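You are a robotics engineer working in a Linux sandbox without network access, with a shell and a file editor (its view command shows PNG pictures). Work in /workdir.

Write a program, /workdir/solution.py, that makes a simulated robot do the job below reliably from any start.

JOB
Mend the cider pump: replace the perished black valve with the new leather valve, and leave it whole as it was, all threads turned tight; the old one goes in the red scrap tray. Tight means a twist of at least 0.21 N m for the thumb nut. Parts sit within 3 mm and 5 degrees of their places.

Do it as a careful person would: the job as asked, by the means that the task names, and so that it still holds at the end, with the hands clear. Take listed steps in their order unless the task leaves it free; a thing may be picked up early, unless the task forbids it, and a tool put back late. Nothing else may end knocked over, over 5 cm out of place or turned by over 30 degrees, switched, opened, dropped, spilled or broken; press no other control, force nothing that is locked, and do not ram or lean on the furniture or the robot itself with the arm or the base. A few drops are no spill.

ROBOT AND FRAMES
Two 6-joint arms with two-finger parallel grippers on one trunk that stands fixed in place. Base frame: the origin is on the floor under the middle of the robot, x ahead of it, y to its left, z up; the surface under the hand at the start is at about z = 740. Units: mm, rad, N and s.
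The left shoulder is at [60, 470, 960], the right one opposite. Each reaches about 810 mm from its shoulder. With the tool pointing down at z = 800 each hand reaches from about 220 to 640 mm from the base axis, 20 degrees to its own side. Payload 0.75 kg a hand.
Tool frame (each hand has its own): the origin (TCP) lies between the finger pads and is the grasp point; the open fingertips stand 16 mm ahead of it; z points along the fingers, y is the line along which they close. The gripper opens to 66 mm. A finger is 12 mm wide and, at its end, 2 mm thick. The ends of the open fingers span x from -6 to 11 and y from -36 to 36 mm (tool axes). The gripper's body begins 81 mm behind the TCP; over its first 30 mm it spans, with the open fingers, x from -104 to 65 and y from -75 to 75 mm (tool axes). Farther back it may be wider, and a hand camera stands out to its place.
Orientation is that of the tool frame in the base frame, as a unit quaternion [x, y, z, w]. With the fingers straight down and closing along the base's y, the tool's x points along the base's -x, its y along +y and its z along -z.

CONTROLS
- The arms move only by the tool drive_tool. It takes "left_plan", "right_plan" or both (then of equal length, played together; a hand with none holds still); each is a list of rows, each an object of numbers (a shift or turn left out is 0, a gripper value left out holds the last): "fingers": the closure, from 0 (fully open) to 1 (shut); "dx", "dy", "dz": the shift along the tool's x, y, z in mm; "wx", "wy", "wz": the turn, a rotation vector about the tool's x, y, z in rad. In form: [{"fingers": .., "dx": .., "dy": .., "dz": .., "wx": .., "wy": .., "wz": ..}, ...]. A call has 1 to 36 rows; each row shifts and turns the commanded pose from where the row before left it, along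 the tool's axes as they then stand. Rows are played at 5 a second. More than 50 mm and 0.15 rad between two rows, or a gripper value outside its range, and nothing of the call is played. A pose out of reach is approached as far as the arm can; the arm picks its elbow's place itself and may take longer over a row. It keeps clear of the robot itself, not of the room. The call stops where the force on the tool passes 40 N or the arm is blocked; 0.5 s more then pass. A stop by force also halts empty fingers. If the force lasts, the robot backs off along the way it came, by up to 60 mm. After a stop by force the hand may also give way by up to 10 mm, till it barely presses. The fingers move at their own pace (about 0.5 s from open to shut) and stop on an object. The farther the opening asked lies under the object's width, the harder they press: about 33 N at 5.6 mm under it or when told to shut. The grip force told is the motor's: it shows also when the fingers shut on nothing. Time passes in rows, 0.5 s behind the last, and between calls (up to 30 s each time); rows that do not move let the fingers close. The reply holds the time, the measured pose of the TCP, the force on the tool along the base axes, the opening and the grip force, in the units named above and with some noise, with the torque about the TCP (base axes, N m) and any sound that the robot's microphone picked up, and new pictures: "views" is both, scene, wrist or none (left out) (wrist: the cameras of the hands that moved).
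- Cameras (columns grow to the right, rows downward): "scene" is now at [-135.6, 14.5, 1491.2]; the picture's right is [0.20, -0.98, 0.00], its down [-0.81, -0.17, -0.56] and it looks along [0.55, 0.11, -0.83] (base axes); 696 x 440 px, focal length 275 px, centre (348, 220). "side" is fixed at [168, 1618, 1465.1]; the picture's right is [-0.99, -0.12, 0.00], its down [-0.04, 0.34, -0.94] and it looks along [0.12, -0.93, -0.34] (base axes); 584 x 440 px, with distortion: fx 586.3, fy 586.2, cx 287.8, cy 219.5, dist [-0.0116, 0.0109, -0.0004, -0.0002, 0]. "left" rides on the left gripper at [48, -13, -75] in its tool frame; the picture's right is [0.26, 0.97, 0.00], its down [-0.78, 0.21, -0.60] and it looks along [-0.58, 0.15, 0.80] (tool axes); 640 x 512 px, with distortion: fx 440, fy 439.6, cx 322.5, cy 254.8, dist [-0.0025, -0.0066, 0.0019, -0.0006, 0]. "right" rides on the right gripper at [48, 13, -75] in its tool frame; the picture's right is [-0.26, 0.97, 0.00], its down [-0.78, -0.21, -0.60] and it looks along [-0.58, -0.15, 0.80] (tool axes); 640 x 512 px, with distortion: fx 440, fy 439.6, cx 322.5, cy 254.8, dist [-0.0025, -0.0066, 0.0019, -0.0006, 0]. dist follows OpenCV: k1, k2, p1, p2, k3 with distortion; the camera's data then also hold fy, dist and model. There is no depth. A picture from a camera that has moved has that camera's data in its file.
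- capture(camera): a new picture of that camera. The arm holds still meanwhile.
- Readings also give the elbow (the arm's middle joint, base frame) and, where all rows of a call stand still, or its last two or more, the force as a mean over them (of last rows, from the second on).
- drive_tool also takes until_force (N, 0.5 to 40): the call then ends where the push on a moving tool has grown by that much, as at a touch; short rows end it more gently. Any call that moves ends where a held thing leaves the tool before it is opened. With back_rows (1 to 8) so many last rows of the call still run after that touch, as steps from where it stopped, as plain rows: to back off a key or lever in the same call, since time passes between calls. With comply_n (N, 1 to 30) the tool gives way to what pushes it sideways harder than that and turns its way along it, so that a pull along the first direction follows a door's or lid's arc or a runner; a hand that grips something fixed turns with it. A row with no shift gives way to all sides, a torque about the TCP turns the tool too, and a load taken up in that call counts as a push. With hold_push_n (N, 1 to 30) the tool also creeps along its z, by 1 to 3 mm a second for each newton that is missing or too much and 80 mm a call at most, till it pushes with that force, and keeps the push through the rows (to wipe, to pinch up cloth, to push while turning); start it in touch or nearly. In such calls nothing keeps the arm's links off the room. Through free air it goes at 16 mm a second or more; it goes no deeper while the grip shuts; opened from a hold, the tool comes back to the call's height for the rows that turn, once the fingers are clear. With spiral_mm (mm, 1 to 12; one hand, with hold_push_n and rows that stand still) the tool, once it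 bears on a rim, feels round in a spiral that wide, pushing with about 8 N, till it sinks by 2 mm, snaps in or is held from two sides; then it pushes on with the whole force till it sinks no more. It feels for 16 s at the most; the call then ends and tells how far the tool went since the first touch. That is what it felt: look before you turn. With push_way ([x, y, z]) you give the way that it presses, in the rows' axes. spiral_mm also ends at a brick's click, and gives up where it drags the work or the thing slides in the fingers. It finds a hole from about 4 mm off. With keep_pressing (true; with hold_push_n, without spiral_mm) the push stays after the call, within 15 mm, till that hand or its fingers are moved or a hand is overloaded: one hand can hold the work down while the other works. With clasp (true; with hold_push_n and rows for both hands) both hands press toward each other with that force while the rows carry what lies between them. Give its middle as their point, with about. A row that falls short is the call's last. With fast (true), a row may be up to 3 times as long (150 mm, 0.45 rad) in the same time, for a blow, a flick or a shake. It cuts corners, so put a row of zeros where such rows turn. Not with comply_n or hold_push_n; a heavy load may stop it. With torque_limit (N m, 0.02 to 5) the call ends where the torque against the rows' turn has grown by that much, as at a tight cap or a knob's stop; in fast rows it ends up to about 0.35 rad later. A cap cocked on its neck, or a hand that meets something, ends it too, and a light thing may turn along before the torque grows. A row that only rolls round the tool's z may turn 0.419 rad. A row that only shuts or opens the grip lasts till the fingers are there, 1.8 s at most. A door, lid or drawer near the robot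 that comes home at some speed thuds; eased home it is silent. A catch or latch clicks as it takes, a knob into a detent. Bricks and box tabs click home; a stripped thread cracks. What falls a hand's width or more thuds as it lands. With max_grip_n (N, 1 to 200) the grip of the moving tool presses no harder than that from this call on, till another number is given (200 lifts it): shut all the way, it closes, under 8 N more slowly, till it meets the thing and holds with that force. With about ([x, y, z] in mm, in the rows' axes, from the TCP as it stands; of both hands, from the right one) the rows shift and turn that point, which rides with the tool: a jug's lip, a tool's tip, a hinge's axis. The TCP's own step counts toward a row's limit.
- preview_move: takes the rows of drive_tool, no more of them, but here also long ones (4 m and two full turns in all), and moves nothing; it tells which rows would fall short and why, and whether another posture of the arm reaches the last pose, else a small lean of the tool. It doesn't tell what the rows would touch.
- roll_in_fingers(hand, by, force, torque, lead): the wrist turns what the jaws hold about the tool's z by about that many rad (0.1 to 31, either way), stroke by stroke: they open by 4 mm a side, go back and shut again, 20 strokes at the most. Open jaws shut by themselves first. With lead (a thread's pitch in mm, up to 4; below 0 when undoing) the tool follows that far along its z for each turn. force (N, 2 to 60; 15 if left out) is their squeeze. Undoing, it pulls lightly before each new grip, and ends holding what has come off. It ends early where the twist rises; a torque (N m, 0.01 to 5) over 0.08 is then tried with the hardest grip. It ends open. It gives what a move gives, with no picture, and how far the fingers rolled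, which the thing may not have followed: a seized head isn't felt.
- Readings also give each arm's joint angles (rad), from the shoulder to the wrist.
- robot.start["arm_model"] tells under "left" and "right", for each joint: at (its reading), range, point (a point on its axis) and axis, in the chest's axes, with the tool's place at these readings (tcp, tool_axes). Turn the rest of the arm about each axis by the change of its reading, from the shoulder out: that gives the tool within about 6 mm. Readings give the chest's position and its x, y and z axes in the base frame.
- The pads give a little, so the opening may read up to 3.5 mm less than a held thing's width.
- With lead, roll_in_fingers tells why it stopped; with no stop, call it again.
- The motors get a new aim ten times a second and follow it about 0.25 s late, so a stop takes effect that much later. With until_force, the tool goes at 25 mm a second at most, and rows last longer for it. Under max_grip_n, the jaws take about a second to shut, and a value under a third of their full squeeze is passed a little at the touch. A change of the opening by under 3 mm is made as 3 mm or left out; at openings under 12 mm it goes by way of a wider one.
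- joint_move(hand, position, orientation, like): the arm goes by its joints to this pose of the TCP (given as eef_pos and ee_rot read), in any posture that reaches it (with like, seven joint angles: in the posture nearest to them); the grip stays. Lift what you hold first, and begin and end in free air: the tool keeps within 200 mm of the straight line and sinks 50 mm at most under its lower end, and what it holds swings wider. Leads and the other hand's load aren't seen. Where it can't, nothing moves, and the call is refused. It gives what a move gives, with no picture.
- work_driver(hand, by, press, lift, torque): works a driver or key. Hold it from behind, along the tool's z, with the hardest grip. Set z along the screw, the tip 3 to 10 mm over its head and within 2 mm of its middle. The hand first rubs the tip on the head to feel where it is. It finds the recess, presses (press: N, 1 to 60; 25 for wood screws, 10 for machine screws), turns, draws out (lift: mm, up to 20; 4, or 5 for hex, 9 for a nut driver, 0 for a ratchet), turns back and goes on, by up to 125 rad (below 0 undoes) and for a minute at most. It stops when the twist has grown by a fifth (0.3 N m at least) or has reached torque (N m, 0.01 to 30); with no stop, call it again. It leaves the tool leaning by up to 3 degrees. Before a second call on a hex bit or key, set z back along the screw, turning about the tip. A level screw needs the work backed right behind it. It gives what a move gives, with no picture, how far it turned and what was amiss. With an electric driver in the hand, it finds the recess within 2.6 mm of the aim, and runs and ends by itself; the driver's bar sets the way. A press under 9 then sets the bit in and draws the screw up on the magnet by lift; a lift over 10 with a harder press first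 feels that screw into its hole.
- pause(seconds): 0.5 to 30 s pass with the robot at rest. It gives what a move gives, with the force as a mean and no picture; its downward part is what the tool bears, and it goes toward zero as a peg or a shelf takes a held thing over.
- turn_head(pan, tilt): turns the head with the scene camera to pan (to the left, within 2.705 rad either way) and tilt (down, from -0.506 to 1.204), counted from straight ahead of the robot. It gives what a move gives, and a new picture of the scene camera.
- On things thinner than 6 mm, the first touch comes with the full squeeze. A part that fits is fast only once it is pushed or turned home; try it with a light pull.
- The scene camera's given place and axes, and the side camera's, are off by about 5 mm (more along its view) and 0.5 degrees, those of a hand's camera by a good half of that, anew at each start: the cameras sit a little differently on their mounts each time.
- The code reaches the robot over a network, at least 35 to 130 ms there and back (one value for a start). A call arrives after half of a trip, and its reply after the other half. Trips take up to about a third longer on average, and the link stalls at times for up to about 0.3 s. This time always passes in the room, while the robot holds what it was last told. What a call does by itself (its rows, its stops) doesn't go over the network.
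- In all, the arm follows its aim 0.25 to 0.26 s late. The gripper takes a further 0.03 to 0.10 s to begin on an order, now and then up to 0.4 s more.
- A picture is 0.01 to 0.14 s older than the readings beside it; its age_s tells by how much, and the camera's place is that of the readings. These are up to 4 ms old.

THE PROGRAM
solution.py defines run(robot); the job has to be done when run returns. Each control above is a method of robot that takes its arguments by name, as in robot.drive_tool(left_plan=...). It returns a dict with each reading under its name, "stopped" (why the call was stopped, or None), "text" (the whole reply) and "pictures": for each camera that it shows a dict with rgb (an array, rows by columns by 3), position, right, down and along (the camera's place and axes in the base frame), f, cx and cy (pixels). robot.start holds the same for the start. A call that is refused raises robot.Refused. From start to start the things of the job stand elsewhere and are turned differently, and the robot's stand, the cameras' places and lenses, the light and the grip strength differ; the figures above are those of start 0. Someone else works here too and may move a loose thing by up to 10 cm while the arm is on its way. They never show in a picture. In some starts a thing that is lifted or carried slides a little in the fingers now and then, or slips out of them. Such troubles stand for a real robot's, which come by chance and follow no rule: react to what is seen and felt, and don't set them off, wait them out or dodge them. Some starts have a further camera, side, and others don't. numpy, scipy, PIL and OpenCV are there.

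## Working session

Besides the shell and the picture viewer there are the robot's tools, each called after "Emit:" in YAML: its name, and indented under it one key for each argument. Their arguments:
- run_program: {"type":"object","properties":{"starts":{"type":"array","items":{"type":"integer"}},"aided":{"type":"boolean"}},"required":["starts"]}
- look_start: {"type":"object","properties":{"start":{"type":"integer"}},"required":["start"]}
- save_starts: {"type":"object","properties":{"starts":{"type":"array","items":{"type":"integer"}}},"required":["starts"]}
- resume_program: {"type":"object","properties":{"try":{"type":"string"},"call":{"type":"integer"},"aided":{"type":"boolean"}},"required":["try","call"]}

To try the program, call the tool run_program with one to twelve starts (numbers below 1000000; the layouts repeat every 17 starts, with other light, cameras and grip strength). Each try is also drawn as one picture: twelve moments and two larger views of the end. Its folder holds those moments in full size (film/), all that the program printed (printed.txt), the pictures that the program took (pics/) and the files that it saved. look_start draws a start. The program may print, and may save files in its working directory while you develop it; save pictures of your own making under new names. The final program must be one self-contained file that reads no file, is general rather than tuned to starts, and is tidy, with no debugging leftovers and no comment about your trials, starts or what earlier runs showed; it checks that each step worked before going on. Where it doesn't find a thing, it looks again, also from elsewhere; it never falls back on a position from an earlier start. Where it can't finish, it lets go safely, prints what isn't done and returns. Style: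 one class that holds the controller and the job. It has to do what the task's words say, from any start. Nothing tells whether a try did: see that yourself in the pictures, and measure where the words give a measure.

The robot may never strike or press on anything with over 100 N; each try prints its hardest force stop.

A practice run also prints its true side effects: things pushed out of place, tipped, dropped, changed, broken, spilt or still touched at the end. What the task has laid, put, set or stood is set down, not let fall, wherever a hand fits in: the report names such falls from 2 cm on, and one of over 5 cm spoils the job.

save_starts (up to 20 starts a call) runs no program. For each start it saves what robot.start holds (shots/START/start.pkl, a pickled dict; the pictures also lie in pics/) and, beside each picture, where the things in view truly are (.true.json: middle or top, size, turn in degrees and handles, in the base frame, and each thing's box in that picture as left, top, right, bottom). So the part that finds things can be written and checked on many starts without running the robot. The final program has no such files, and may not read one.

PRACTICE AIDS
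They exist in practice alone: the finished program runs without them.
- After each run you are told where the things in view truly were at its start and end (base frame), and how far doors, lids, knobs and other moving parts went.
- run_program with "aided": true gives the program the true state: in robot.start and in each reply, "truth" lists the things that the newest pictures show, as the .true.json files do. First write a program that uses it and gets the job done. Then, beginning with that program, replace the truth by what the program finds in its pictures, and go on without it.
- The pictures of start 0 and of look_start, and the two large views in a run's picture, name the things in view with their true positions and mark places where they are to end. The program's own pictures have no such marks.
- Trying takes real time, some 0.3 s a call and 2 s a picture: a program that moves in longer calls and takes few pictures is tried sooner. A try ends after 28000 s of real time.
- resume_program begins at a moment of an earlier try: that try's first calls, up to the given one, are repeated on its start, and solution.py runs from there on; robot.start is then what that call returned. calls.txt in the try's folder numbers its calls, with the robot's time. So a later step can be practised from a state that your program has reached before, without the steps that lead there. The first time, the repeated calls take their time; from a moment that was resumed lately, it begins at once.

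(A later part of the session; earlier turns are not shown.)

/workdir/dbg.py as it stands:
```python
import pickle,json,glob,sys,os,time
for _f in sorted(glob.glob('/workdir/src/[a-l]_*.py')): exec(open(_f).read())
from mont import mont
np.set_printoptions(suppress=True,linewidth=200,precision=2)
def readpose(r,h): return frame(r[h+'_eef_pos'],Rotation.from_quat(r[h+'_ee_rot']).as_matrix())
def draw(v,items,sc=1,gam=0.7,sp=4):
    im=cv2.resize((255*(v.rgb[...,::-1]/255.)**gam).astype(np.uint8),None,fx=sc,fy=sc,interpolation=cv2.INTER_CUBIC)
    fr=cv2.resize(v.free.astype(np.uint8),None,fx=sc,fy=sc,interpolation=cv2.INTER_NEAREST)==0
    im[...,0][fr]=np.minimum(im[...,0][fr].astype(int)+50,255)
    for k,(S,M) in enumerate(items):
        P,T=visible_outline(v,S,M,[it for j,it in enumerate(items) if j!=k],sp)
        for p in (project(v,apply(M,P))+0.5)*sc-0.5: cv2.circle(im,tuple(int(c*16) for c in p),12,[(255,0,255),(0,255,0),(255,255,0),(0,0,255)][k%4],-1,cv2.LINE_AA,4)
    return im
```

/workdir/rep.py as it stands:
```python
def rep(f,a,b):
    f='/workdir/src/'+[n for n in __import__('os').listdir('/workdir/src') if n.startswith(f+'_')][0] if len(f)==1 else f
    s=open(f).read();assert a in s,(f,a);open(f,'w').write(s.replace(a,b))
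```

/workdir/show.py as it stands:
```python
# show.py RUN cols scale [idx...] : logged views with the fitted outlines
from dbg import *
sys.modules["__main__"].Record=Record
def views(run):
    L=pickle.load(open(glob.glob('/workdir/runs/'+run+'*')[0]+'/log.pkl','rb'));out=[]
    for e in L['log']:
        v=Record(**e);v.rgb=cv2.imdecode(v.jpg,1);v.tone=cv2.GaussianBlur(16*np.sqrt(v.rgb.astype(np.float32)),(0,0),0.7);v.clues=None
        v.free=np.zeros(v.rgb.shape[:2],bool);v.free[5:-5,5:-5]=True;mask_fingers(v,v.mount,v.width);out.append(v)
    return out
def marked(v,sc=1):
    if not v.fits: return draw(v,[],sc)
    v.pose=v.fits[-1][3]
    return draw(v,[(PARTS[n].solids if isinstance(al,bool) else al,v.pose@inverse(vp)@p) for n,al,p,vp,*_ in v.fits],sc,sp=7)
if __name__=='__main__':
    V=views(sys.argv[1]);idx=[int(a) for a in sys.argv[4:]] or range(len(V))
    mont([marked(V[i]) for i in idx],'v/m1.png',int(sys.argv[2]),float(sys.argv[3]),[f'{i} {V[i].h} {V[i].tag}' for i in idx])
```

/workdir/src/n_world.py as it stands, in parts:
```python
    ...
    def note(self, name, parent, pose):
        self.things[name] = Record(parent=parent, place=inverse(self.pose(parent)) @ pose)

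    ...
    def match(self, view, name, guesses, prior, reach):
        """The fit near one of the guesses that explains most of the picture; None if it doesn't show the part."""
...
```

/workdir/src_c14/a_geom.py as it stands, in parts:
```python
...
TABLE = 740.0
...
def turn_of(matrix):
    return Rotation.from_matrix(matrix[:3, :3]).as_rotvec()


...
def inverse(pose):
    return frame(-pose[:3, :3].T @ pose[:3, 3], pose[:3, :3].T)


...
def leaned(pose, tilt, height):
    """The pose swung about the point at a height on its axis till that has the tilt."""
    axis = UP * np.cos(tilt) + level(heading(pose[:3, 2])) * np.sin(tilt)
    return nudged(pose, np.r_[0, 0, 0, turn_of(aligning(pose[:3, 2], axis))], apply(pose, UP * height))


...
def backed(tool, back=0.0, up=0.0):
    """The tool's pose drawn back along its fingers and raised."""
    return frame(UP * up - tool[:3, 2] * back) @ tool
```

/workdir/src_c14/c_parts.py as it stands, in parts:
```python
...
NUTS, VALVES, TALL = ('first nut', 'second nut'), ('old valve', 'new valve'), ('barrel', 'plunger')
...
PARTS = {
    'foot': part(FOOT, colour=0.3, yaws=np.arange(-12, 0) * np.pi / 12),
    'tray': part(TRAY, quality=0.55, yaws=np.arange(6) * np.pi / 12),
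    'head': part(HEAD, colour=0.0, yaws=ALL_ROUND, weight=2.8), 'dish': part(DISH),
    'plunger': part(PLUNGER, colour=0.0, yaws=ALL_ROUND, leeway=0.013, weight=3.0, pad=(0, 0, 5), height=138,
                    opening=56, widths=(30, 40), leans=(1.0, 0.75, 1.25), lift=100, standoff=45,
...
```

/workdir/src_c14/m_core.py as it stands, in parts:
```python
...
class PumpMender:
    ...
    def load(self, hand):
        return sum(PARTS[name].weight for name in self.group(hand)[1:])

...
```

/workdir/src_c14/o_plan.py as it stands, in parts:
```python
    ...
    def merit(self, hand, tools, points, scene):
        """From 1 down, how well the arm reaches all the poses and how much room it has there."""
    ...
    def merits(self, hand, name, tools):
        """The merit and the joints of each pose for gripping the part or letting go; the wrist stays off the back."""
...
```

```bash
cd /workdir; cat > t80.py <<'EOF'
from show import *
import gc,re
for r in sys.argv[1:]:
    r=glob.glob('runs/'+r+'*')[0];L=pickle.load(open(r+'/log.pkl','rb'));C={c['n']:c for c in L['calls']};step=0
    for l in open(r+'/dev.txt'):
        m=re.search(r'=== STEP (\d+)',l)
        if m: step=int(m[1])
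        if 'turning' in l: plan=l.split('turning')[1].strip()
        m=re.match(r'\s+#(\d+) t\d+ wring (\S+) x(\d+)',l)
        if m:
            n,k=int(m[1]),int(m[3]);cs=[C[j] for j in range(n-k+1,n)]
            print(r[-3:],step,plan,'M',[round(float(-c['tool'][:3,2]@c['M']),2) for c in cs],'turn',[round(float(-turn_of(c['tool']@inverse(cs[0]['tool']))[2]),2) for c in cs[1:]],'w',[c['w'] for c in (cs[0],cs[-1])])
    del L,C;gc.collect()
EOF
python3 t80.py 044_start205 045_start212 045_start218 045_start213 045_start223 045_start220 045_start219 | cut -c1-260
```

```text
205 14 True right span 0.7 lean 0.50 M [-0.0, 0.14, 0.12, 0.22, 0.26, 0.23, 0.08, 0.01] turn [0.09, 0.17, 0.24, 0.31, 0.38, 0.47, 0.56] w [25.3, 25.3]
205 14 True right span 0.7 lean 0.50 M [0.2, 0.23, 0.18, 0.16, -0.01, -0.05, -0.17, 0.05] turn [0.08, 0.16, 0.26, 0.36, 0.46, 0.57, 0.66] w [26.6, 25.3]
205 14 True right span 0.7 lean 0.50 M [-0.02, 0.17, 0.12, 0.36, 0.22, 0.32, 0.09, 0.07] turn [0.08, 0.15, 0.22, 0.3, 0.38, 0.47, 0.56] w [25.0, 26.9]
205 15 False left span 1.2 lean 0.00 M [0.01, 0.17, 0.0, 0.15, 0.33, 0.41] turn [0.08, 0.19, 0.27, 0.35, 0.45] w [26.9, 25.3]
205 16 True right span 0.7 lean 0.50 M [-0.03, -0.0, -0.17, 0.12, 0.24, 0.15, 0.08, 0.12] turn [0.09, 0.21, 0.3, 0.37, 0.46, 0.54, 0.63] w [26.9, 25.3]
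205 16 True right span 0.7 lean 0.50 M [0.08, 0.29, 0.2, 0.06, -0.11, -0.07, -0.04, 0.08] turn [0.07, 0.14, 0.23, 0.33, 0.43, 0.53, 0.62] w [26.2, 25.3]
205 16 True right span 0.7 lean 0.50 M [0.09, 0.33, 0.16, 0.1, 0.12, -0.04, -0.05, 0.21] turn [0.07, 0.15, 0.24, 0.33, 0.43, 0.53, 0.61] w [26.6, 25.0]
212 14 True right span 0.8 lean 0.19 M [0.0, 0.11, 0.07, 0.09, 0.14, 0.39, 0.45] turn [0.08, 0.18, 0.27, 0.35, 0.41, 0.46] w [26.9, 25.2]
212 15 False left span 1.3 lean 0.00 M [-0.04, 0.07, 0.19, 0.18, 0.18, 0.2, 0.17, 0.22, 0.26, 0.26, 0.24, 0.28, 0.26, 0.27] turn [0.09, 0.17, 0.28, 0.37, 0.47, 0.57, 0.67, 0.77, 0.87, 0.96, 1.06, 1.16, 1.26] w [25.9, 25.0]
212 15 False left span 1.3 lean 0.00 M [0.04, 0.26, 0.33, 0.33, 0.39] turn [0.06, 0.15, 0.25, 0.35] w [25.0, 25.2]
212 16 True right span 0.8 lean 0.19 M [0.06, 0.26, 0.23, -0.01, 0.01, 0.25, 0.27, 0.34, 0.14] turn [0.06, 0.13, 0.23, 0.33, 0.4, 0.47, 0.53, 0.61] w [26.9, 25.0]
218 14 False left span 0.8 lean 0.04 M [0.01, 0.05, 0.02, 0.1, 0.07, 0.01, 0.03, 0.06, 0.11] turn [0.09, 0.19, 0.29, 0.39, 0.49, 0.58, 0.69, 0.79] w [25.2, 25.2]
218 14 False left span 0.8 lean 0.04 M [0.03, -0.12, 0.05, 0.22, 0.34, 0.42] turn [0.1, 0.19, 0.26, 0.36, 0.45] w [26.7, 25.2]
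218 15 False left span 1.2 lean 0.00 M [0.02, 0.2, 0.15, 0.19, 0.25, 0.23, 0.24, 0.26, 0.25, 0.29, 0.26, 0.24, 0.06] turn [0.07, 0.17, 0.27, 0.37, 0.47, 0.57, 0.67, 0.77, 0.87, 0.97, 1.07, 1.2] w [27.0, 26.1]
218 15 False left span 1.2 lean 0.00 M [-0.1, 0.24, 0.33, 0.29, 0.3, 0.33, 0.38] turn [0.06, 0.15, 0.25, 0.35, 0.45, 0.55] w [25.5, 24.9]
218 16 False left span 0.8 lean 0.04 M [0.04, 0.27, 0.21, 0.01, 0.16, 0.51] turn [0.06, 0.17, 0.29, 0.38, 0.44] w [27.0, 25.2]
213 14 False left span 1.0 lean 0.00 M [0.04, 0.34, 0.37] turn [0.07, 0.16] w [26.0, 26.0]
213 15 False left span 1.2 lean 0.00 M [0.05, 0.2, 0.2, 0.21, 0.2, 0.24, 0.26, 0.28, 0.25, 0.31, 0.32, 0.34, 0.35] turn [0.08, 0.17, 0.28, 0.37, 0.48, 0.57, 0.67, 0.77, 0.87, 0.96, 1.06, 1.16] w [25.2, 25.2]
213 16 False left span 1.0 lean 0.00 M [0.05, 0.62] turn [0.03] w [25.2, 25.2]
223 14 False right span 1.2 lean 0.00 M [0.04, 0.29, 0.2, 0.02, 0.16, 0.35, 0.41] turn [0.07, 0.17, 0.3, 0.38, 0.46, 0.55] w [26.9, 25.1]
223 15 False left span 1.2 lean 0.00 M [0.02, 0.19, 0.21, 0.22, 0.27, 0.26, 0.23, 0.27, 0.27, 0.31, 0.25, 0.39] turn [0.07, 0.17, 0.27, 0.37, 0.46, 0.56, 0.66, 0.76, 0.86, 0.97, 1.06] w [26.9, 26.9]
223 16 False right span 1.2 lean 0.00 M [0.02, 0.37] turn [0.06] w [26.7, 26.9]
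220 14 False right span 1.3 lean 0.00 M [-0.04, 0.19, 0.4] turn [0.07, 0.15] w [25.5, 25.1]
220 15 False left span 1.0 lean 0.00 M [-0.02, 0.2, 0.26, 0.24, 0.26, 0.34, 0.35, 0.32, 0.34, 0.39] turn [0.07, 0.17, 0.27, 0.37, 0.46, 0.56, 0.65, 0.75, 0.85] w [25.3, 25.1]
220 16 False right span 1.3 lean 0.00 M [-0.05, 0.23, 0.42] turn [0.07, 0.15] w [25.3, 25.1]
219 14 False left span 1.2 lean 0.00 M [-0.05, 0.08, 0.15, 0.3, 0.4] turn [0.08, 0.17, 0.25, 0.35] w [26.1, 25.1]
219 15 False left span 1.1 lean 0.00 M [-0.03, 0.06, 0.23, 0.27, 0.28, 0.27, 0.33, 0.35, 0.31, 0.31, 0.35, 0.39] turn [0.09, 0.17, 0.26, 0.36, 0.46, 0.56, 0.66, 0.76, 0.86, 0.95, 1.06] w [26.1, 25.1]
219 16 False left span 1.2 lean 0.00 M [-0.06, -0.07, -0.02, 0.16, 0.18, 0.38] turn [0.1, 0.2, 0.28, 0.37, 0.46] w [27.1, 25.4]
```

```bash
cd /workdir; cat > e16.py <<'EOF'
from rep import rep
rep('n','''        self.note(name, parent, leaned(pose, tilt, PARTS[name].waist if tilt else 0))
        if name in NUTS and parent == 'foot':
''','''        self.note(name, parent, leaned(pose, tilt, PARTS[name].waist if tilt else 0))
        if name == 'tray':
            self.things[name].place[2, 3] = TABLE
        elif name in NUTS and parent == 'foot':
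''')
rep('o','''    def merits(self, hand, name, tools):
        """The merit and the joints of each pose for gripping the part or letting go; the wrist stays off the back."""
''','''    def merits(self, hand, name, tools, share=1.0):
        """The merit and the joints of each pose for gripping the part or letting go; the wrist stays off the back.

        The hand must be able to draw back by that share of the part's standoff."""
''')
rep('o','''                  self.merit(hand, [tool, backed(tool, up=thing.lift), backed(tool, thing.standoff)], points, scene)
                  for tool in tools]
''','''                  self.merit(hand, [tool, backed(tool, up=thing.lift), backed(tool, share * thing.standoff)],
                             points, scene) for tool in tools]
''')
rep('o','''        merits, postures = self.merits(hand, name, tools)
        if tilt_of''','''        merits, postures = self.merits(hand, name, tools, 0.75)
        if tilt_of''')
EOF
python3 e16.py; cat drop.py; cat ev.py
```

```text
# ---- practice only: drops made on purpose, to test the recovery
class Drop(Dev):
    dropped=()
    def let_fall(s,h,n,low,high):
        r=s.rng;T=s.tool(h)
        for _ in range(30):
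            G=nudged(T,np.r_[0,0,r.uniform(25,55),level(r.uniform(0,6.3))*r.uniform(low,high)],T[:3,3])
            if s.merit(h,[G],s.outside(h),s.scene(s.group(h)))>.6 and np.abs(s.joints_for(h,G)-s.joints(h)).max()<1.5:
                s.move(h,backed(T,up=25));s.move(h,G);break
        s.p('DROP',n,s.middle(n),'tilt %.2f'%tilt_of(s.pose(n)))
    def follow(s,h,g):
        n=s.held(h)
        if n and n not in s.dropped and n!='plunger':
            s.dropped+=(n,)
            if n=='barrel' or s.rng.random()<.55 and n!='new valve' and n!='old valve':
                super().follow(h,g);s.let_fall(h,n,.55,.9)
            elif 'valve' in n and s.rng.random()<.5: s.let_fall(h,n,.6,1.2)
            else:
                path=sum(s.route(h,g),[]);s.glide(h,path[:max(1,int(len(path)*s.rng.uniform(.25,1)))],30);s.p('DROP on way',n,s.middle(n))
            s.jaws(h,66);s.move(h,backed(s.tool(h),15));s.jaws(h,0)
        super().follow(h,g)
    def true_plunger(s,tag):
        for cam in ('scene','left','right'):
            s.robot.capture(camera=cam);T={o['name']:o for o in s.robot.truth if 'centre' in o}
            if 'plunger grip' in T and 'pump plunger' in T: break
        else: s.p('TRUE',tag,'unseen',list(T));return None
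        a,b=np.array(T['pump plunger']['centre']),np.array(T['plunger grip']['centre']);z=unit(b-a)
        P=frame(b-132.5*z,aligning(UP,z));H=T.get('pump head')
        s.p('TRUE',tag,'knob',b,'tilt',T['pump plunger']['tilt'],'way %.2f'%heading(z),H and ('head',apply(inverse(P),H['centre']),H['centre'][2],H['tilt']))
        return P
    def topple(s,_):
        n='plunger';s.watch_out(n);g=s.grip_for(n,[s.pose(n)],s.own_hands(n));s.take(n,g);h=g.hand
        s.move(h,backed(s.tool(h),up=25));s.let_fall(h,n,.35,.6)
        s.jaws(h,66);s.stand(n,'table',standing(*s.middle(n)[:2],740));s.move(h,backed(s.tool(h),30,40))
        P=s.true_plunger('fell')
        if P is None or tilt_of(P)<.3: return True
        s.note(n,'table',P);m=s.middle(n);h='left' if m[1]>0 else 'right'
        for d in (450,330,240):
            if s.gaze(h,m,d): s.view(h)
        PARTS[n].waist=138;s.things.pop('head')
        PARTS['knob']=part(PLUNGER[3:])
        global FALLEN_LEANS
        FALLEN_LEANS=[(0,1),(-.3,1),(0,-1),(.3,1),(.3,-1)]
        g=s.grip_for_fallen(n);h=g.hand;s.jaws(h,66);s.travel(h,backed(P@g.hold,45));v=s.view(h)
        f=fit(v,PLUNGER[2:],P,firmness(10,6,.02,.05)+spin_lock(P),(),45);s.p('knob fit q%.2f'%f.quality,apply(f.pose,UP*138)-apply(P,UP*138))
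        if f.quality>.4: P=f.pose;s.note(n,'table',P)
        s.move(h,backed(P@g.hold,2));s.centre(h,n,g.hold);s.p('width',s.jaws(h,0))
        s.move(h,backed(s.tool(h),up=165),pace=8);s.view(h);s.true_plunger('hang');s.p('tool',s.tool(h)[:3,3],s.width(h))
        s.drive(h,[{'fingers':1.0},{},{}],max_grip_n=18);s.true_plunger('hang18');s.p('grip',s.now[h+'_gripper_force'],s.width(h))
        s.drive(h,[{'fingers':1.0},{},{}],max_grip_n=11);Q=s.true_plunger('hang11');s.p('grip',s.now[h+'_gripper_force'],s.width(h))
        s.drive(h,[{'fingers':1.0},{}],max_grip_n=200)
        s.note(n,h,frame(apply(s.tool(h),PARTS[n].pad)-UP*138));s.things['head']=Record(parent=n,place=HEAD_ON_PISTON)
        try: s.set_aside(n)
        except LookupError: pass
        s.true_plunger('set');s.view(h)
        return True
    def steps(s): return super().steps()+[('topple',s.topple,'plunger')]
    def persist(s,step,*a):
        s.nrec=0
        try: super().persist(step,*a)
        except RuntimeError as e:
            s.p('Stopped step:',e)
            s.let_go()
def run(robot):
    import sys,os,io,contextlib
    d=Drop(robot);buf=io.StringIO();d.rng=np.random.default_rng(int(abs(robot.start['left_eef_pos'][0])*1000))
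    try:
        with contextlib.redirect_stdout(buf):
            try: d.mend()
            except Exception: print(traceback.format_exc())
    finally:
        t=buf.getvalue();open('dev.txt','w').write(t);pickle.dump(dict(log=d.log,marks=d.marks,calls=d.calls,arms=d.arms),open('log.pkl','wb'))
        print('t%.0f'%d.now['time'],' | '.join([l.strip()[:110] for l in t.split('\n') if any(k in l for k in ('Stopped','Error','could not'))][:5]))
import sys,re,glob
for r in sys.argv[1:]:
  for d in sorted(glob.glob('runs/'+r+'*')):
    print('==',d);out=[];last=None
    for l in open(d+'/dev.txt'):
        l=l.strip();m=re.match(r'#(\d+) (t\d+ )?(.*)',l)
        if not m: continue
        n,t=m[1],m[3];k=None
        if 'STEP' in t: k='\n'+t[9:]+' #'+n
        elif t.startswith('DROP'): k='DROP'+('w' if 'way' in t else '')
        elif t.startswith('discover') and 'True' in t and not re.search('tray|foot',t): w=t.split();k='d%s:%s'%(w[-4],w[-1][:3])
        elif 'FALLEN' in t: k='GRIP#'+n
        elif t.startswith('release'): k='rel'+t[-4:]
        elif t.startswith('RECOVER') and 'notice_slips' not in t: k='R(%s #%s)'%(re.findall(r'in (\w+)',t)[-1] if ' in ' in t else '',n)
        elif t.startswith('STOP'): k='STOP(%s #%s)'%('slip' if 'left the tool' in t else t[30:60],n)
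        elif t.startswith('Stopped'): k='FAIL(%s #%s)'%(t[14:],n)
        elif t.startswith('TRUE'): k='T(%s)'%re.sub(r'\s+|array|head|\'',' ',t[5:])
        if k: out.append(k)
    print(' '.join(out)[:2500])
```

```bash
cd /workdir && ls && cat mk.sh && wc -l src/*.py && (OMP_NUM_THREADS=1 timeout 400 python3 mock.py 1 > /tmp/m1.txt 2>&1 & OMP_NUM_THREADS=1 timeout 400 python3 mock.py 7 > /tmp/m7.txt 2>&1; wait; tail -n 8 /tmp/m1.txt /tmp/m7.txt)
```

```text
D.pkl
S0.pkl
S1.pkl
V.pkl
__pycache__
dbg.py
dev.py
drop.py
e1.py
e11.py
e12.py
e14.py
e15.py
e16.py
e2.py
e3.py
errs.pkl
errs2.pkl
ev.py
exp.py
exp_base.py
fing.pkl
first.pkl
jumps.py
lay.py
lg.py
m0.txt
m1.txt
mk.sh
mock.py
mock2.py
mont.py
o0.txt
pairs.pkl
pics
rep.py
runs
shots
show.py
solution.py
src
src_c11
src_c12
src_c13
src_c14
src_c5
src_c7
src_c8
src_c9
src_old
start0
stats.py
t1.py
t10.py
t11.py
t12.py
t13.py
t14.py
t15.py
t16.py
t17.py
t18.py
t19.py
t2.py
t20.py
t21.py
t22.py
t23.py
t24.py
t25.py
t26.py
t27.py
t28.py
t29.py
t3.py
t30.py
t31.py
t32.py
t33.py
t34.py
t35.py
t36.py
t37.py
t38.py
t39.py
t4.py
t40.py
t41.py
t42.py
t43.py
t44.py
t45.py
t46.py
t47.py
t5.py
t50.py
t51.py
t52.py
t53.py
t54.py
t55.py
t6.py
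t60.py
t61.py
t62.py
t63.py
t64.py
t65.py
t66.py
t67.py
t68.py
t69.py
t7.py
t70.py
t71.py
t72.py
t73.py
t74.py
t75.py
t76.py
t77.py
t78.py
t79.py
t8.py
t80.py
t9.py
trk.py
v
x1.py
x2.py
x3.py
#!/bin/sh
# mk.sh: final program; mk.sh dev [LAST [RUN STEP]]: with the logging subclass, stopping before step LAST, resuming at STEP of RUN
cd /workdir
if [ "$1" = dev ]; then
 cat src/[a-y]_*.py dev.py > solution.py
 echo "LAST=${2:-None}" >> solution.py
 if [ -n "$3" ]; then echo "RESUME=('$3',$4)" >> solution.py; grep "STEP $4 " runs/$3/dev.txt; else echo "RESUME=None" >> solution.py; fi
else cat src/[a-z]_*.py > solution.py; fi
python3 -m py_compile solution.py
    93 src/a_geom.py
   141 src/b_solid.py
    99 src/c_parts.py
   294 src/d_view.py
   166 src/e_arm.py
    80 src/f_body.py
   231 src/m_core.py
   302 src/n_world.py
   203 src/o_plan.py
   432 src/p_job.py
     4 src/z_run.py
  2045 total
==> /tmp/m1.txt <==
1 [463.  55.] -62 OK sim 1536 cpu 88 views 226 roll 1.2/0.00 >(413,200) >(381,-200) plu:l1.0 m1.0 >(285,440) bar:l0.9 m0.9 >(285,240) gua:l0.8 m1.0 >(349,200) old:r0.6 m1.0 new:l0.6 m1.0 eye1.1/0.4+2.0/0.4 gua:l0.8 m1.0 eye1.3/0.4+1.3/0.4 bar:l0.9 m0.9 eye2.0/0.4+0.4/0.4 plu:l1.0 m1.0 eye1.1/0.4+2.0/0.4 sec:r0.4 m1.0 fir:l0.0 m1.0

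==> /tmp/m7.txt <==
7 [376.  72.] -129 OK sim 1152 cpu 95 views 149 roll 1.1/0.00 >(445,280) >(413,-200) plu:l1.0 m1.0 >(285,280) bar:l0.9 m1.0 >(285,440) gua:l0.9 m0.9 >(349,240) old:r0.8 m0.7 new:l0.6 m0.9 eye1.3/0.4+2.2/0.4 gua:l0.9 m0.9 eye2.0/0.0+2.2/0.4 bar:l0.9 m1.0 eye1.8/0.4+0.2/0.4 slide!-2/-2 plu:l1.0 m1.0 eye1.3/0.4+2.2/0.4 sec:r0.0 m1.0 fir:l0.0 m1.0
```

```bash
cd /workdir && cat src/p_job.py
```

```text
    # ------------------------------------------------------------ taking and putting

    def approach(self, hand, name, hold):
        """Brings the open jaws round the part, looking at it twice on the way in."""
        self.jaws(hand, FULL_WIDTH if self.fallen(name) else PARTS[name].opening)
        for _ in range(4):
            planned = self.pose(name)
            self.travel(hand, backed(planned @ hold, PARTS[name].standoff))
            self.sight(hand, name)
            if np.linalg.norm(gap(planned, self.pose(name), (0, 0, 0))[:3]) < 14:
                break
            if self.merits(hand, name, [self.pose(name) @ hold])[0].max() < 0.3:
                raise LookupError(None)
        near = backed(self.pose(name) @ hold, 0.6 * PARTS[name].standoff)
        self.move(hand, near)
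        self.settle(hand, near, (2, 4, 0.04, 0.04), tries=3)
        self.sight(hand, name)
        self.move(hand, backed(self.pose(name) @ hold, 2), pace=9)
        self.centre(hand, name, hold)

    def centre(self, hand, name, hold):
        goal, pad, within = self.pose(name) @ hold, PARTS[name].pad, (1.2, 1.6, 0.03, 0.03)
        self.settle(hand, goal, within, pad)
        self.relax(hand)
        if np.linalg.norm(gap(self.tool(hand), goal, pad)[:3]) > 3:
            self.settle(hand, goal, within, pad)
        if np.linalg.norm(gap(self.tool(hand), goal, pad)[:3]) > 6:
            raise LookupError(name)

    def clamp(self, hand, name):
        self.jaws(hand, 0)
        if not self.holds(hand, name):
            self.withdraw(hand, name)
            raise LookupError(name)

    def withdraw(self, hand, name):
        self.jaws(hand, PARTS[name].opening if self.width(hand) < PARTS[name].opening + 4 else FULL_WIDTH)
        self.move(hand, backed(self.tool(hand), 0.75 * PARTS[name].standoff))

    def lift(self, hand, name):
        """Takes the part in the shut jaws over from what it stood on; the piston brings the head along."""
        start, stood = self.tool(hand), self.things[name]
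        place = inverse(start) @ self.pose(name)
        place[1, 3] -= apply(place, UP * PARTS[name].height)[1]
        self.things[name] = Record(parent=hand, place=place)
        self.handled.add(name)
        if name == 'plunger':
            self.things['head'] = Record(parent=name, place=HEAD_ON_PISTON)
        height = PARTS[name].lift if stood.parent == 'foot' else 22
        if self.slide(name, start, height, stride=11) < height - 8 or self.check_hold(hand, name) > 9:
            self.slide(name, self.goal(name, stood.parent, stood.place), -4)
            self.release(name, stood.parent, stood.place)
            raise LookupError(name)

    def take(self, name, grip):
        self.approach(grip.hand, name, grip.hold)
        self.clamp(grip.hand, name)
        self.lift(grip.hand, name)

    def goal(self, name, parent, place):
        """The tool's pose that has the held part at a place on the parent."""
        return self.pose(parent) @ place @ inverse(self.things[name].place)

    def point(self, name):
        """The bottom middle of the held part, in the tool's axes."""
        return self.things[name].place[:3, 3]

    def bring(self, name, parent, place, turns):
        """Carries the held part to just over its place, at the best of the turns; gives the place so turned."""
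        hand = self.holder(name)
        for _ in range(4):
            chosen, merit = self.best_turn(name, parent, place, turns)
            if merit < 0.15:
                raise LookupError(None)
            planned = self.goal(name, parent, chosen)
            self.travel(hand, backed(planned, up=PARTS[name].lift if parent == 'foot' else 32))
            self.check_hold(hand, name)
            if parent == 'foot':
                self.inspect(name)
            if np.linalg.norm(gap(planned, self.goal(name, parent, chosen), self.point(name))[:3]) < 12:
                return chosen
        raise LookupError(parent)

    def release(self, name, parent, place):
        hand, pose = self.holder(name), self.pose(name)
        pose[2, 3] = (self.pose(parent) @ place)[2, 3]
        self.stand(name, parent, pose)
        self.relax(hand)
        self.withdraw(hand, name)

    def put(self, name, parent, place, depth=14):
        """Sets the held part down on the table or in the tray, feeling for them down to a depth under the place."""
        hand, place = self.holder(name), self.bring(name, parent, place, TURNS)
        goal = self.goal(name, parent, place)
        self.move(hand, backed(goal, up=10), pace=7)
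        self.settle(hand, backed(goal, up=10), (5, 4, 0.025, 0.06), self.point(name), tries=3)
        if self.slide(name, goal, -depth) > 9:
            raise LookupError(None)
        self.release(name, parent, place)
        self.sight(hand, name)

    def ease_in(self, name, place, above, inside):
        """Feels the held part down from one height over its place to another; tells whether it got there."""
        hand, height = self.holder(name), above
        within = (0.8, 2.2, 0.015 if name in TALL else 0.03, PARTS[name].leeway)
        self.slide(name, self.goal(name, 'foot', place), above + 2, stride=10)
        for attempt in range(5):
            goal = self.goal(name, 'foot', frame(level(2.4 * attempt) * 0.8 * (attempt > 1)) @ place)
            self.settle(hand, backed(goal, up=min(above, height + 2)), within, self.point(name), tries=6)
            height = self.slide(name, goal, inside - 2, stray=1.6)
            if height < inside:
                return True
        return False

    def pass_gate(self, name, place, gate):
        """Lowers the held part through a narrow place, lifting it and looking anew where it doesn't go."""
        watcher, (above, through, below, guide) = PARTNER[self.holder(name)], gate
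        inside = max(through, above - 10)
        for _ in range(5):
            over = frame((inverse(self.pose('foot')) @ self.pose(guide))[:3, 3] * (1, 1, 0)) @ place
            if self.ease_in(name, over, above, inside):
                height = self.slide(name, self.goal(name, 'foot', over), below, stride=max(5, (inside - below) / 5))
                if height < through and self.rise(watcher, name) < through:
                    return
            self.slide(name, self.goal(name, 'foot', over), above + 10, stride=10)
            self.inspect(name)
            if guide != 'foot' and not self.is_home(watcher, guide):
                break
        self.slide(name, self.goal(name, 'foot', place), PARTS[name].lift, stride=11)
        raise LookupError(None)

    def persist(self, step, *arguments):
        """Tries a step until it says that it is done, setting right what goes amiss on the way."""
        amiss = []
        for _ in range(12):
            try:
                while amiss:
                    self.recover(amiss[-1])
                    amiss.pop()
                if step(*arguments):
                    return
            except LookupError as trouble:
                amiss = [name for name in amiss if name != trouble.args[0]] + [trouble.args[0]]
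        raise RuntimeError(f'it went wrong too often with the {arguments[0]}')

    def free_hands(self):
        """Draws empty hands straight back from what they may be close to, and sets down what is still held."""
        for hand in sorted(SIDES, key=lambda hand: self.held(hand) is not None):
            if self.held(hand):
                self.set_aside(self.held(hand))
            elif not self.motors[hand].resting:
                self.move(hand, backed(self.tool(hand), 35))

    def recover(self, name):
        self.free_hands()
        if name:
            self.locate(name)

    def set_aside(self, name):
        """Sets the held part down on a free place; a fallen one as far up as the hand can turn it.

        A valve can't stand on its rim, and the hand turns it past that point only a little over the table."""
        hold, now = inverse(self.things[name].place), tilt_of(self.pose(name)) * self.fallen(name)
        for tilt in [*np.arange(0, min(now, 0.3 if name in TALL else np.pi), 0.1), now]:
            over = 24 * (name in VALVES and 0 < tilt < now)
            lie = backed(lying(name, tilt), up=over) @ standing(0, 0, 0, -heading(hold[:3, 2]))
            if tilt == now or apply(lie @ hold, HAND_SKIN)[:, 2].min() > 7:
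                for enough, spot in product((0.85, 0.4), self.parking(name)[:None if tilt == now else 25]):
                    if self.best_turn(name, 'table', spot @ lie, TURNS)[1] > enough:
                        return self.put(name, 'table', spot @ lie, 0 if over else 14)
        raise RuntimeError(f'there is no room for the {name}')

    def stand_up(self, name):
        """Takes up a fallen part and sets it down again; the plunger swings upright as it hangs by its knob."""
        grip = self.grip_for_fallen(name)
        self.take(name, grip)
        if name == 'plunger':
            self.move(grip.hand, backed(self.tool(grip.hand), up=60), pace=7)
            self.note(name, grip.hand, leaned(self.pose(name), 0, PARTS[name].waist))
        self.set_aside(name)
        if name == 'plunger':
            self.seek(name)

    def park(self, name):
        """Takes a part off the pump and stands it on the table."""
        if self.things[name].parent != 'table':
            self.watch_out(name)
            grip = self.grip_for(name, self.parking(name), self.own_hands(name))
            if grip is None:
                raise RuntimeError(f'I cannot get at the {name}')
            self.take(name, grip)
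            self.put(name, 'table', grip.target)
        return True

    def fetch(self, name, targets, hands, keep_yaw=False, leans=None):
        """Takes up a part for the target that it gives, passing it across the table if one hand can't do both."""
        self.watch_out(name)
        for _ in range(3):
            grip = self.grip_for(name, targets, hands, keep_yaw, leans)
            if grip is not None:
                self.take(name, grip)
                return grip.target
            self.pass_across(name, targets[0], hands, leans)
        raise RuntimeError(f'I cannot get the {name} to its place')

    def pass_across(self, name, target, hands, leans):
        now, ends = self.things[name], [self.arms[hand].shoulder for hand in SIDES]
        for spot in sorted(self.parking(name), key=lambda spot: np.linalg.norm(spot[:3, 3] - ends, axis=1).max())[:30]:
            self.things[name] = Record(parent='table', place=spot)
            onward = self.grip_for(name, [target], hands, leans=leans)
            self.things[name] = now
            grip = onward and self.grip_for(name, [spot], self.own_hands(name))
            if grip and min(grip.merit, onward.merit) > 0.55:
                self.take(name, grip)
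                return self.put(name, 'table', spot)
        raise RuntimeError(f'I find no place to pass the {name} across')

    def scrap(self, name):
        """Lays a part in the tray, unless it is seen to lie there; one that fell in is laid anew, if it can be."""
        inside, targets = self.is_scrapped(name), [self.pose('tray') @ TRAY_FLOOR]
        if inside and (self.things[name].parent == 'tray' or self.fallen(name)
                       or not self.grip_for(name, targets, self.own_hands(name))):
            return True
        self.fetch(name, targets, self.own_hands(name))
        self.put(name, 'tray', TRAY_FLOOR)
        return False

    def install(self, name):
        """Sets a part in its seat under the eye of the other hand; tells whether it is then seen to sit there."""
        if self.things[name].parent == 'foot' and self.is_home(self.close_in(name), name):
            return True
        if name == 'barrel' and self.things[name].parent == 'table' and not self.install('guard'):
            return False
        foot, keep_yaw = self.pose('foot'), len(PARTS[name].yaws) > 1
        seats = [foot @ SEATS[name] @ same for same in (ALIKE[name] if name == 'guard' else [np.eye(4)])]
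        seat = self.fetch(name, seats, self.own_hands(name), keep_yaw)
        hand, place = self.holder(name), self.bring(name, 'foot', inverse(foot) @ seat, [0.0] if keep_yaw else TURNS)
        for gate in PARTS[name].gates:
            self.pass_gate(name, place, gate)
        self.release(name, 'foot', place)
        return self.is_home(PARTNER[hand], name)

    # ------------------------------------------------------------ the nuts

    def wind(self, name, angle):
        place = self.things[name].place
        place[2, 3] = np.clip(place[2, 3] + angle * THREAD_PITCH / (2 * np.pi), SEATS[name][2, 3], ROD_TOP)

    def turns_to(self, name, height):
        """The angle by which a nut has to be turned to stand at that height on its rod."""
        return (height - self.things[name].place[2, 3]) / THREAD_PITCH * 2 * np.pi

    def recentre(self, hand, name, hold):
        self.jaws(hand, PARTS[name].opening)
        self.sight(hand, name)
        self.move(hand, self.pose(name) @ hold, pace=30)
        self.centre(hand, name, hold)

    def twist(self, name, strokes, angle, **options):
        """Turns the gripped nut anticlockwise by the angle."""
        hand, before = strokes.hand, inverse(self.tool(strokes.hand))
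        if strokes.arcs:
            stopped = self.swivel(hand, (before @ self.pose(name))[:3, 3], angle, **options)
        else:
            stopped = self.roll(hand, angle, **options)
        if self.width(hand) < PARTS[name].widths[0]:
            self.withdraw(hand, name)
            raise LookupError(name)
        self.wind(name, turn_of(self.tool(hand) @ before)[2])
        return stopped

    def spin(self, name, strokes, way, most):
        """Takes a nut on its rod and yields each time that it is gripped anew for a stroke in that way."""
        hand, angle = strokes.hand, way * strokes.span
        first = turned(strokes.hold, -angle / 2, strokes.arcs)
        self.approach(hand, name, first)
        self.clamp(hand, name)
        for count in range(1, int(most / strokes.span) + 2):
            yield angle
            if strokes.arcs or count % 7 == 0 or self.now['stopped'] or self.width(hand) > PARTS[name].widths[1]:
                self.recentre(hand, name, first)
                self.clamp(hand, name)
            else:
                apart = 1 - (PARTS[name].opening - 2) / FULL_WIDTH
                self.roll(hand, -angle, [{'fingers': apart}], [{}, {'fingers': 1.0}])
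        self.withdraw(hand, name)

    def comes_away(self, hand):
        """Pulls lightly at the nut in the jaws; tells whether it follows without the weight of the pump."""
        start, height = self.tool(hand), 0.0
        for _ in range(4):
            self.edge(hand, backed(start, up=height + 3), (2, 1, 0.05, 0.05), (0, 0, 0), pull=6.0)
            height, before = self.tool(hand)[2, 3] - start[2, 3], height
            if self.now[hand + '_contact_force'][2] < -14:
                break
            if height > 7:
                return True
            if height - before < 1.2:
                break
        self.relax(hand)
        return False

    def unscrew(self, name):
        """Turns a nut off its rod and stands it on the table; an upright hand may turn it on past the rod's end."""
        if self.things[name].parent != 'foot':
            return True
        strokes = self.strokes_for(name)
        hand = strokes.hand
        for angle in self.spin(name, strokes, 1, self.turns_to(name, ROD_TOP) + 14):
            self.twist(name, strokes, angle)
            if self.turns_to(name, ROD_TOP) < (6 if strokes.arcs else 0.1):
                held = inverse(self.tool(hand)) @ self.pose(name)
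                if self.comes_away(hand):
                    self.note(name, 'foot', self.tool(hand) @ held)
                    self.lift(hand, name)
                    self.set_aside(name)
                    return True
        self.wind(name, -12)
        return False

    def start_thread(self, name):
        """Sets a nut on the tip of its rod and turns it till the thread has caught."""
        if self.things[name].parent == 'foot':
            return True
        tip = frame((SEATS[name][0, 3], 0, ROD_TOP))
        plans = filter(None, (self.turning(name, [hand], arcs=True) for hand in SIDES))
        direct = [arcs for arcs in plans
                  if self.grip_for(name, [self.pose('foot') @ tip], [arcs.hand], leans=[arcs.lean])]
        arcs = max(direct, key=lambda plan: plan.score) if direct else self.strokes_for(name, rolls=False)
        hand, first = arcs.hand, turned(arcs.hold, arcs.span / 2, True)
        self.fetch(name, [self.pose('foot') @ tip], [hand], leans=[arcs.lean])
        way = heading(first[:3, 1]) - heading(inverse(self.things[name].place)[:3, 1])
        place = self.bring(name, 'foot', tip, [way])
        for _ in range(6):
            goal = self.goal(name, 'foot', place)
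            self.move(hand, backed(goal, up=6), pace=8)
            self.settle(hand, backed(goal, up=4), (0.7, 1.8, 0.03, PARTS[name].leeway), self.point(name))
            self.slide(name, goal, -5)
            self.swivel(hand, self.point(name), -arcs.span, press=3.0)
            if not self.comes_away(hand):
                self.things[name] = Record(parent='foot', place=backed(tip, up=THREAD_TOP - ROD_TOP))
                self.wind(name, -arcs.span)
                self.withdraw(hand, name)
                return True
            self.move(hand, backed(goal, up=PARTS[name].lift), pace=20)
            self.inspect(name)
        raise LookupError(None)

    def run_down(self, name):
        """Turns a nut down to just over the head, so that the head stays level when the other nut is tightened."""
        self.start_thread(name)
        strokes, height = self.strokes_for(name), SEATS[name][2, 3] + 0.7
        for angle in self.spin(name, strokes, -1, 10 - self.turns_to(name, height)):
            stopped = self.twist(name, strokes, angle, torque_limit=0.15)
            if self.turns_to(name, height) > (-7 if stopped else -0.5):
                self.withdraw(strokes.hand, name)
                return True
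        return False

    def tighten(self, name):
        """Turns a nut down to the head, and then on in small steps till the wrist feels it tight."""
        self.start_thread(name)
        strokes, seat = self.strokes_for(name), SEATS[name][2, 3]
        for angle in self.spin(name, strokes, -1, 25 - self.turns_to(name, seat)):
            if self.twist(name, strokes, angle, torque_limit=0.15) and self.turns_to(name, seat) > -10:
                self.recentre(strokes.hand, name, turned(strokes.hold, strokes.span / 2, strokes.arcs))
                tight = self.wring(name, strokes) >= TIGHT
                self.jaws(strokes.hand, PARTS[name].opening)
                if tight:
                    self.withdraw(strokes.hand, name)
                    return True
        return False

    def wring(self, name, strokes):
        """Turns the nut on by small steps; gives the greatest twist that it took."""
        hand, most = strokes.hand, 0.0
        self.clamp(hand, name)
        for _ in range(int(strokes.span / 0.1)):
            self.twist(name, strokes, -0.1)
            most = max(most, -self.read(hand)[:3, 2] @ self.now[hand + '_wrist_torque'])
            if most > FIRM + 0.2 * strokes.lean:
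                break
        self.relax(hand)
        return most

    # ------------------------------------------------------------ the job

    def survey(self):
        """Finds the pump, the new valve and the tray."""
        for name in ('foot', 'tray', 'new valve'):
            self.seek(name)
        self.note('dish', 'table', standing(*self.pose('new valve')[:2, 3], TABLE))
        for hand in SIDES:
            if self.gaze(hand, self.pose('foot')[:3, 3] + UP * 90, 300):
                self.sight(hand, 'foot')
        return True

    def steps(self):
        return ([('find the parts', lambda _: self.survey(), 'search')]
                + [(f'take off the {nut}', self.unscrew, nut) for nut in NUTS]
                + [('lift out the plunger with the head', self.park, 'plunger'),
                   ('lift off the barrel', self.park, 'barrel'),
                   ('take out the valve guard', self.park, 'guard'),
                   ('lay the old valve in the scrap tray', self.scrap, 'old valve'),
                   ('seat the new valve', self.install, 'new valve'),
                   ('put back the valve guard', self.install, 'guard'),
                   ('put back the barrel', self.install, 'barrel'),
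                   ('put back the plunger with the head', self.install, 'plunger')]
                + [(f'start the {nut} on its rod', self.start_thread, nut) for nut in NUTS[::-1]]
                + [('run the first nut down', self.run_down, NUTS[0])]
                + [(f'tighten the {nut}', self.tighten, nut) for nut in NUTS[::-1]]
                + [('check that the second nut is still tight', self.tighten, NUTS[1]),
                   ('check that the old valve lies in the tray', self.scrap, 'old valve')])

    def let_go(self):
        """Sets down whatever is still held, and takes the hands clear."""
        for action in (self.free_hands, *(partial(self.make_way, hand) for hand in SIDES)):
            try:
                action()
            except (LookupError, RuntimeError, self.robot.Refused) as trouble:
                print(f'A hand could not be cleared: {trouble}')

    def mend(self):
        steps = self.steps()
        try:
            while steps:
                self.persist(*steps[0][1:])
                print('Done:', steps.pop(0)[0])
        except (LookupError, RuntimeError, self.robot.Refused) as trouble:
            print(f'Stopped, as {trouble}. Not done:', '; '.join(step[0] for step in steps))
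        self.let_go()
```

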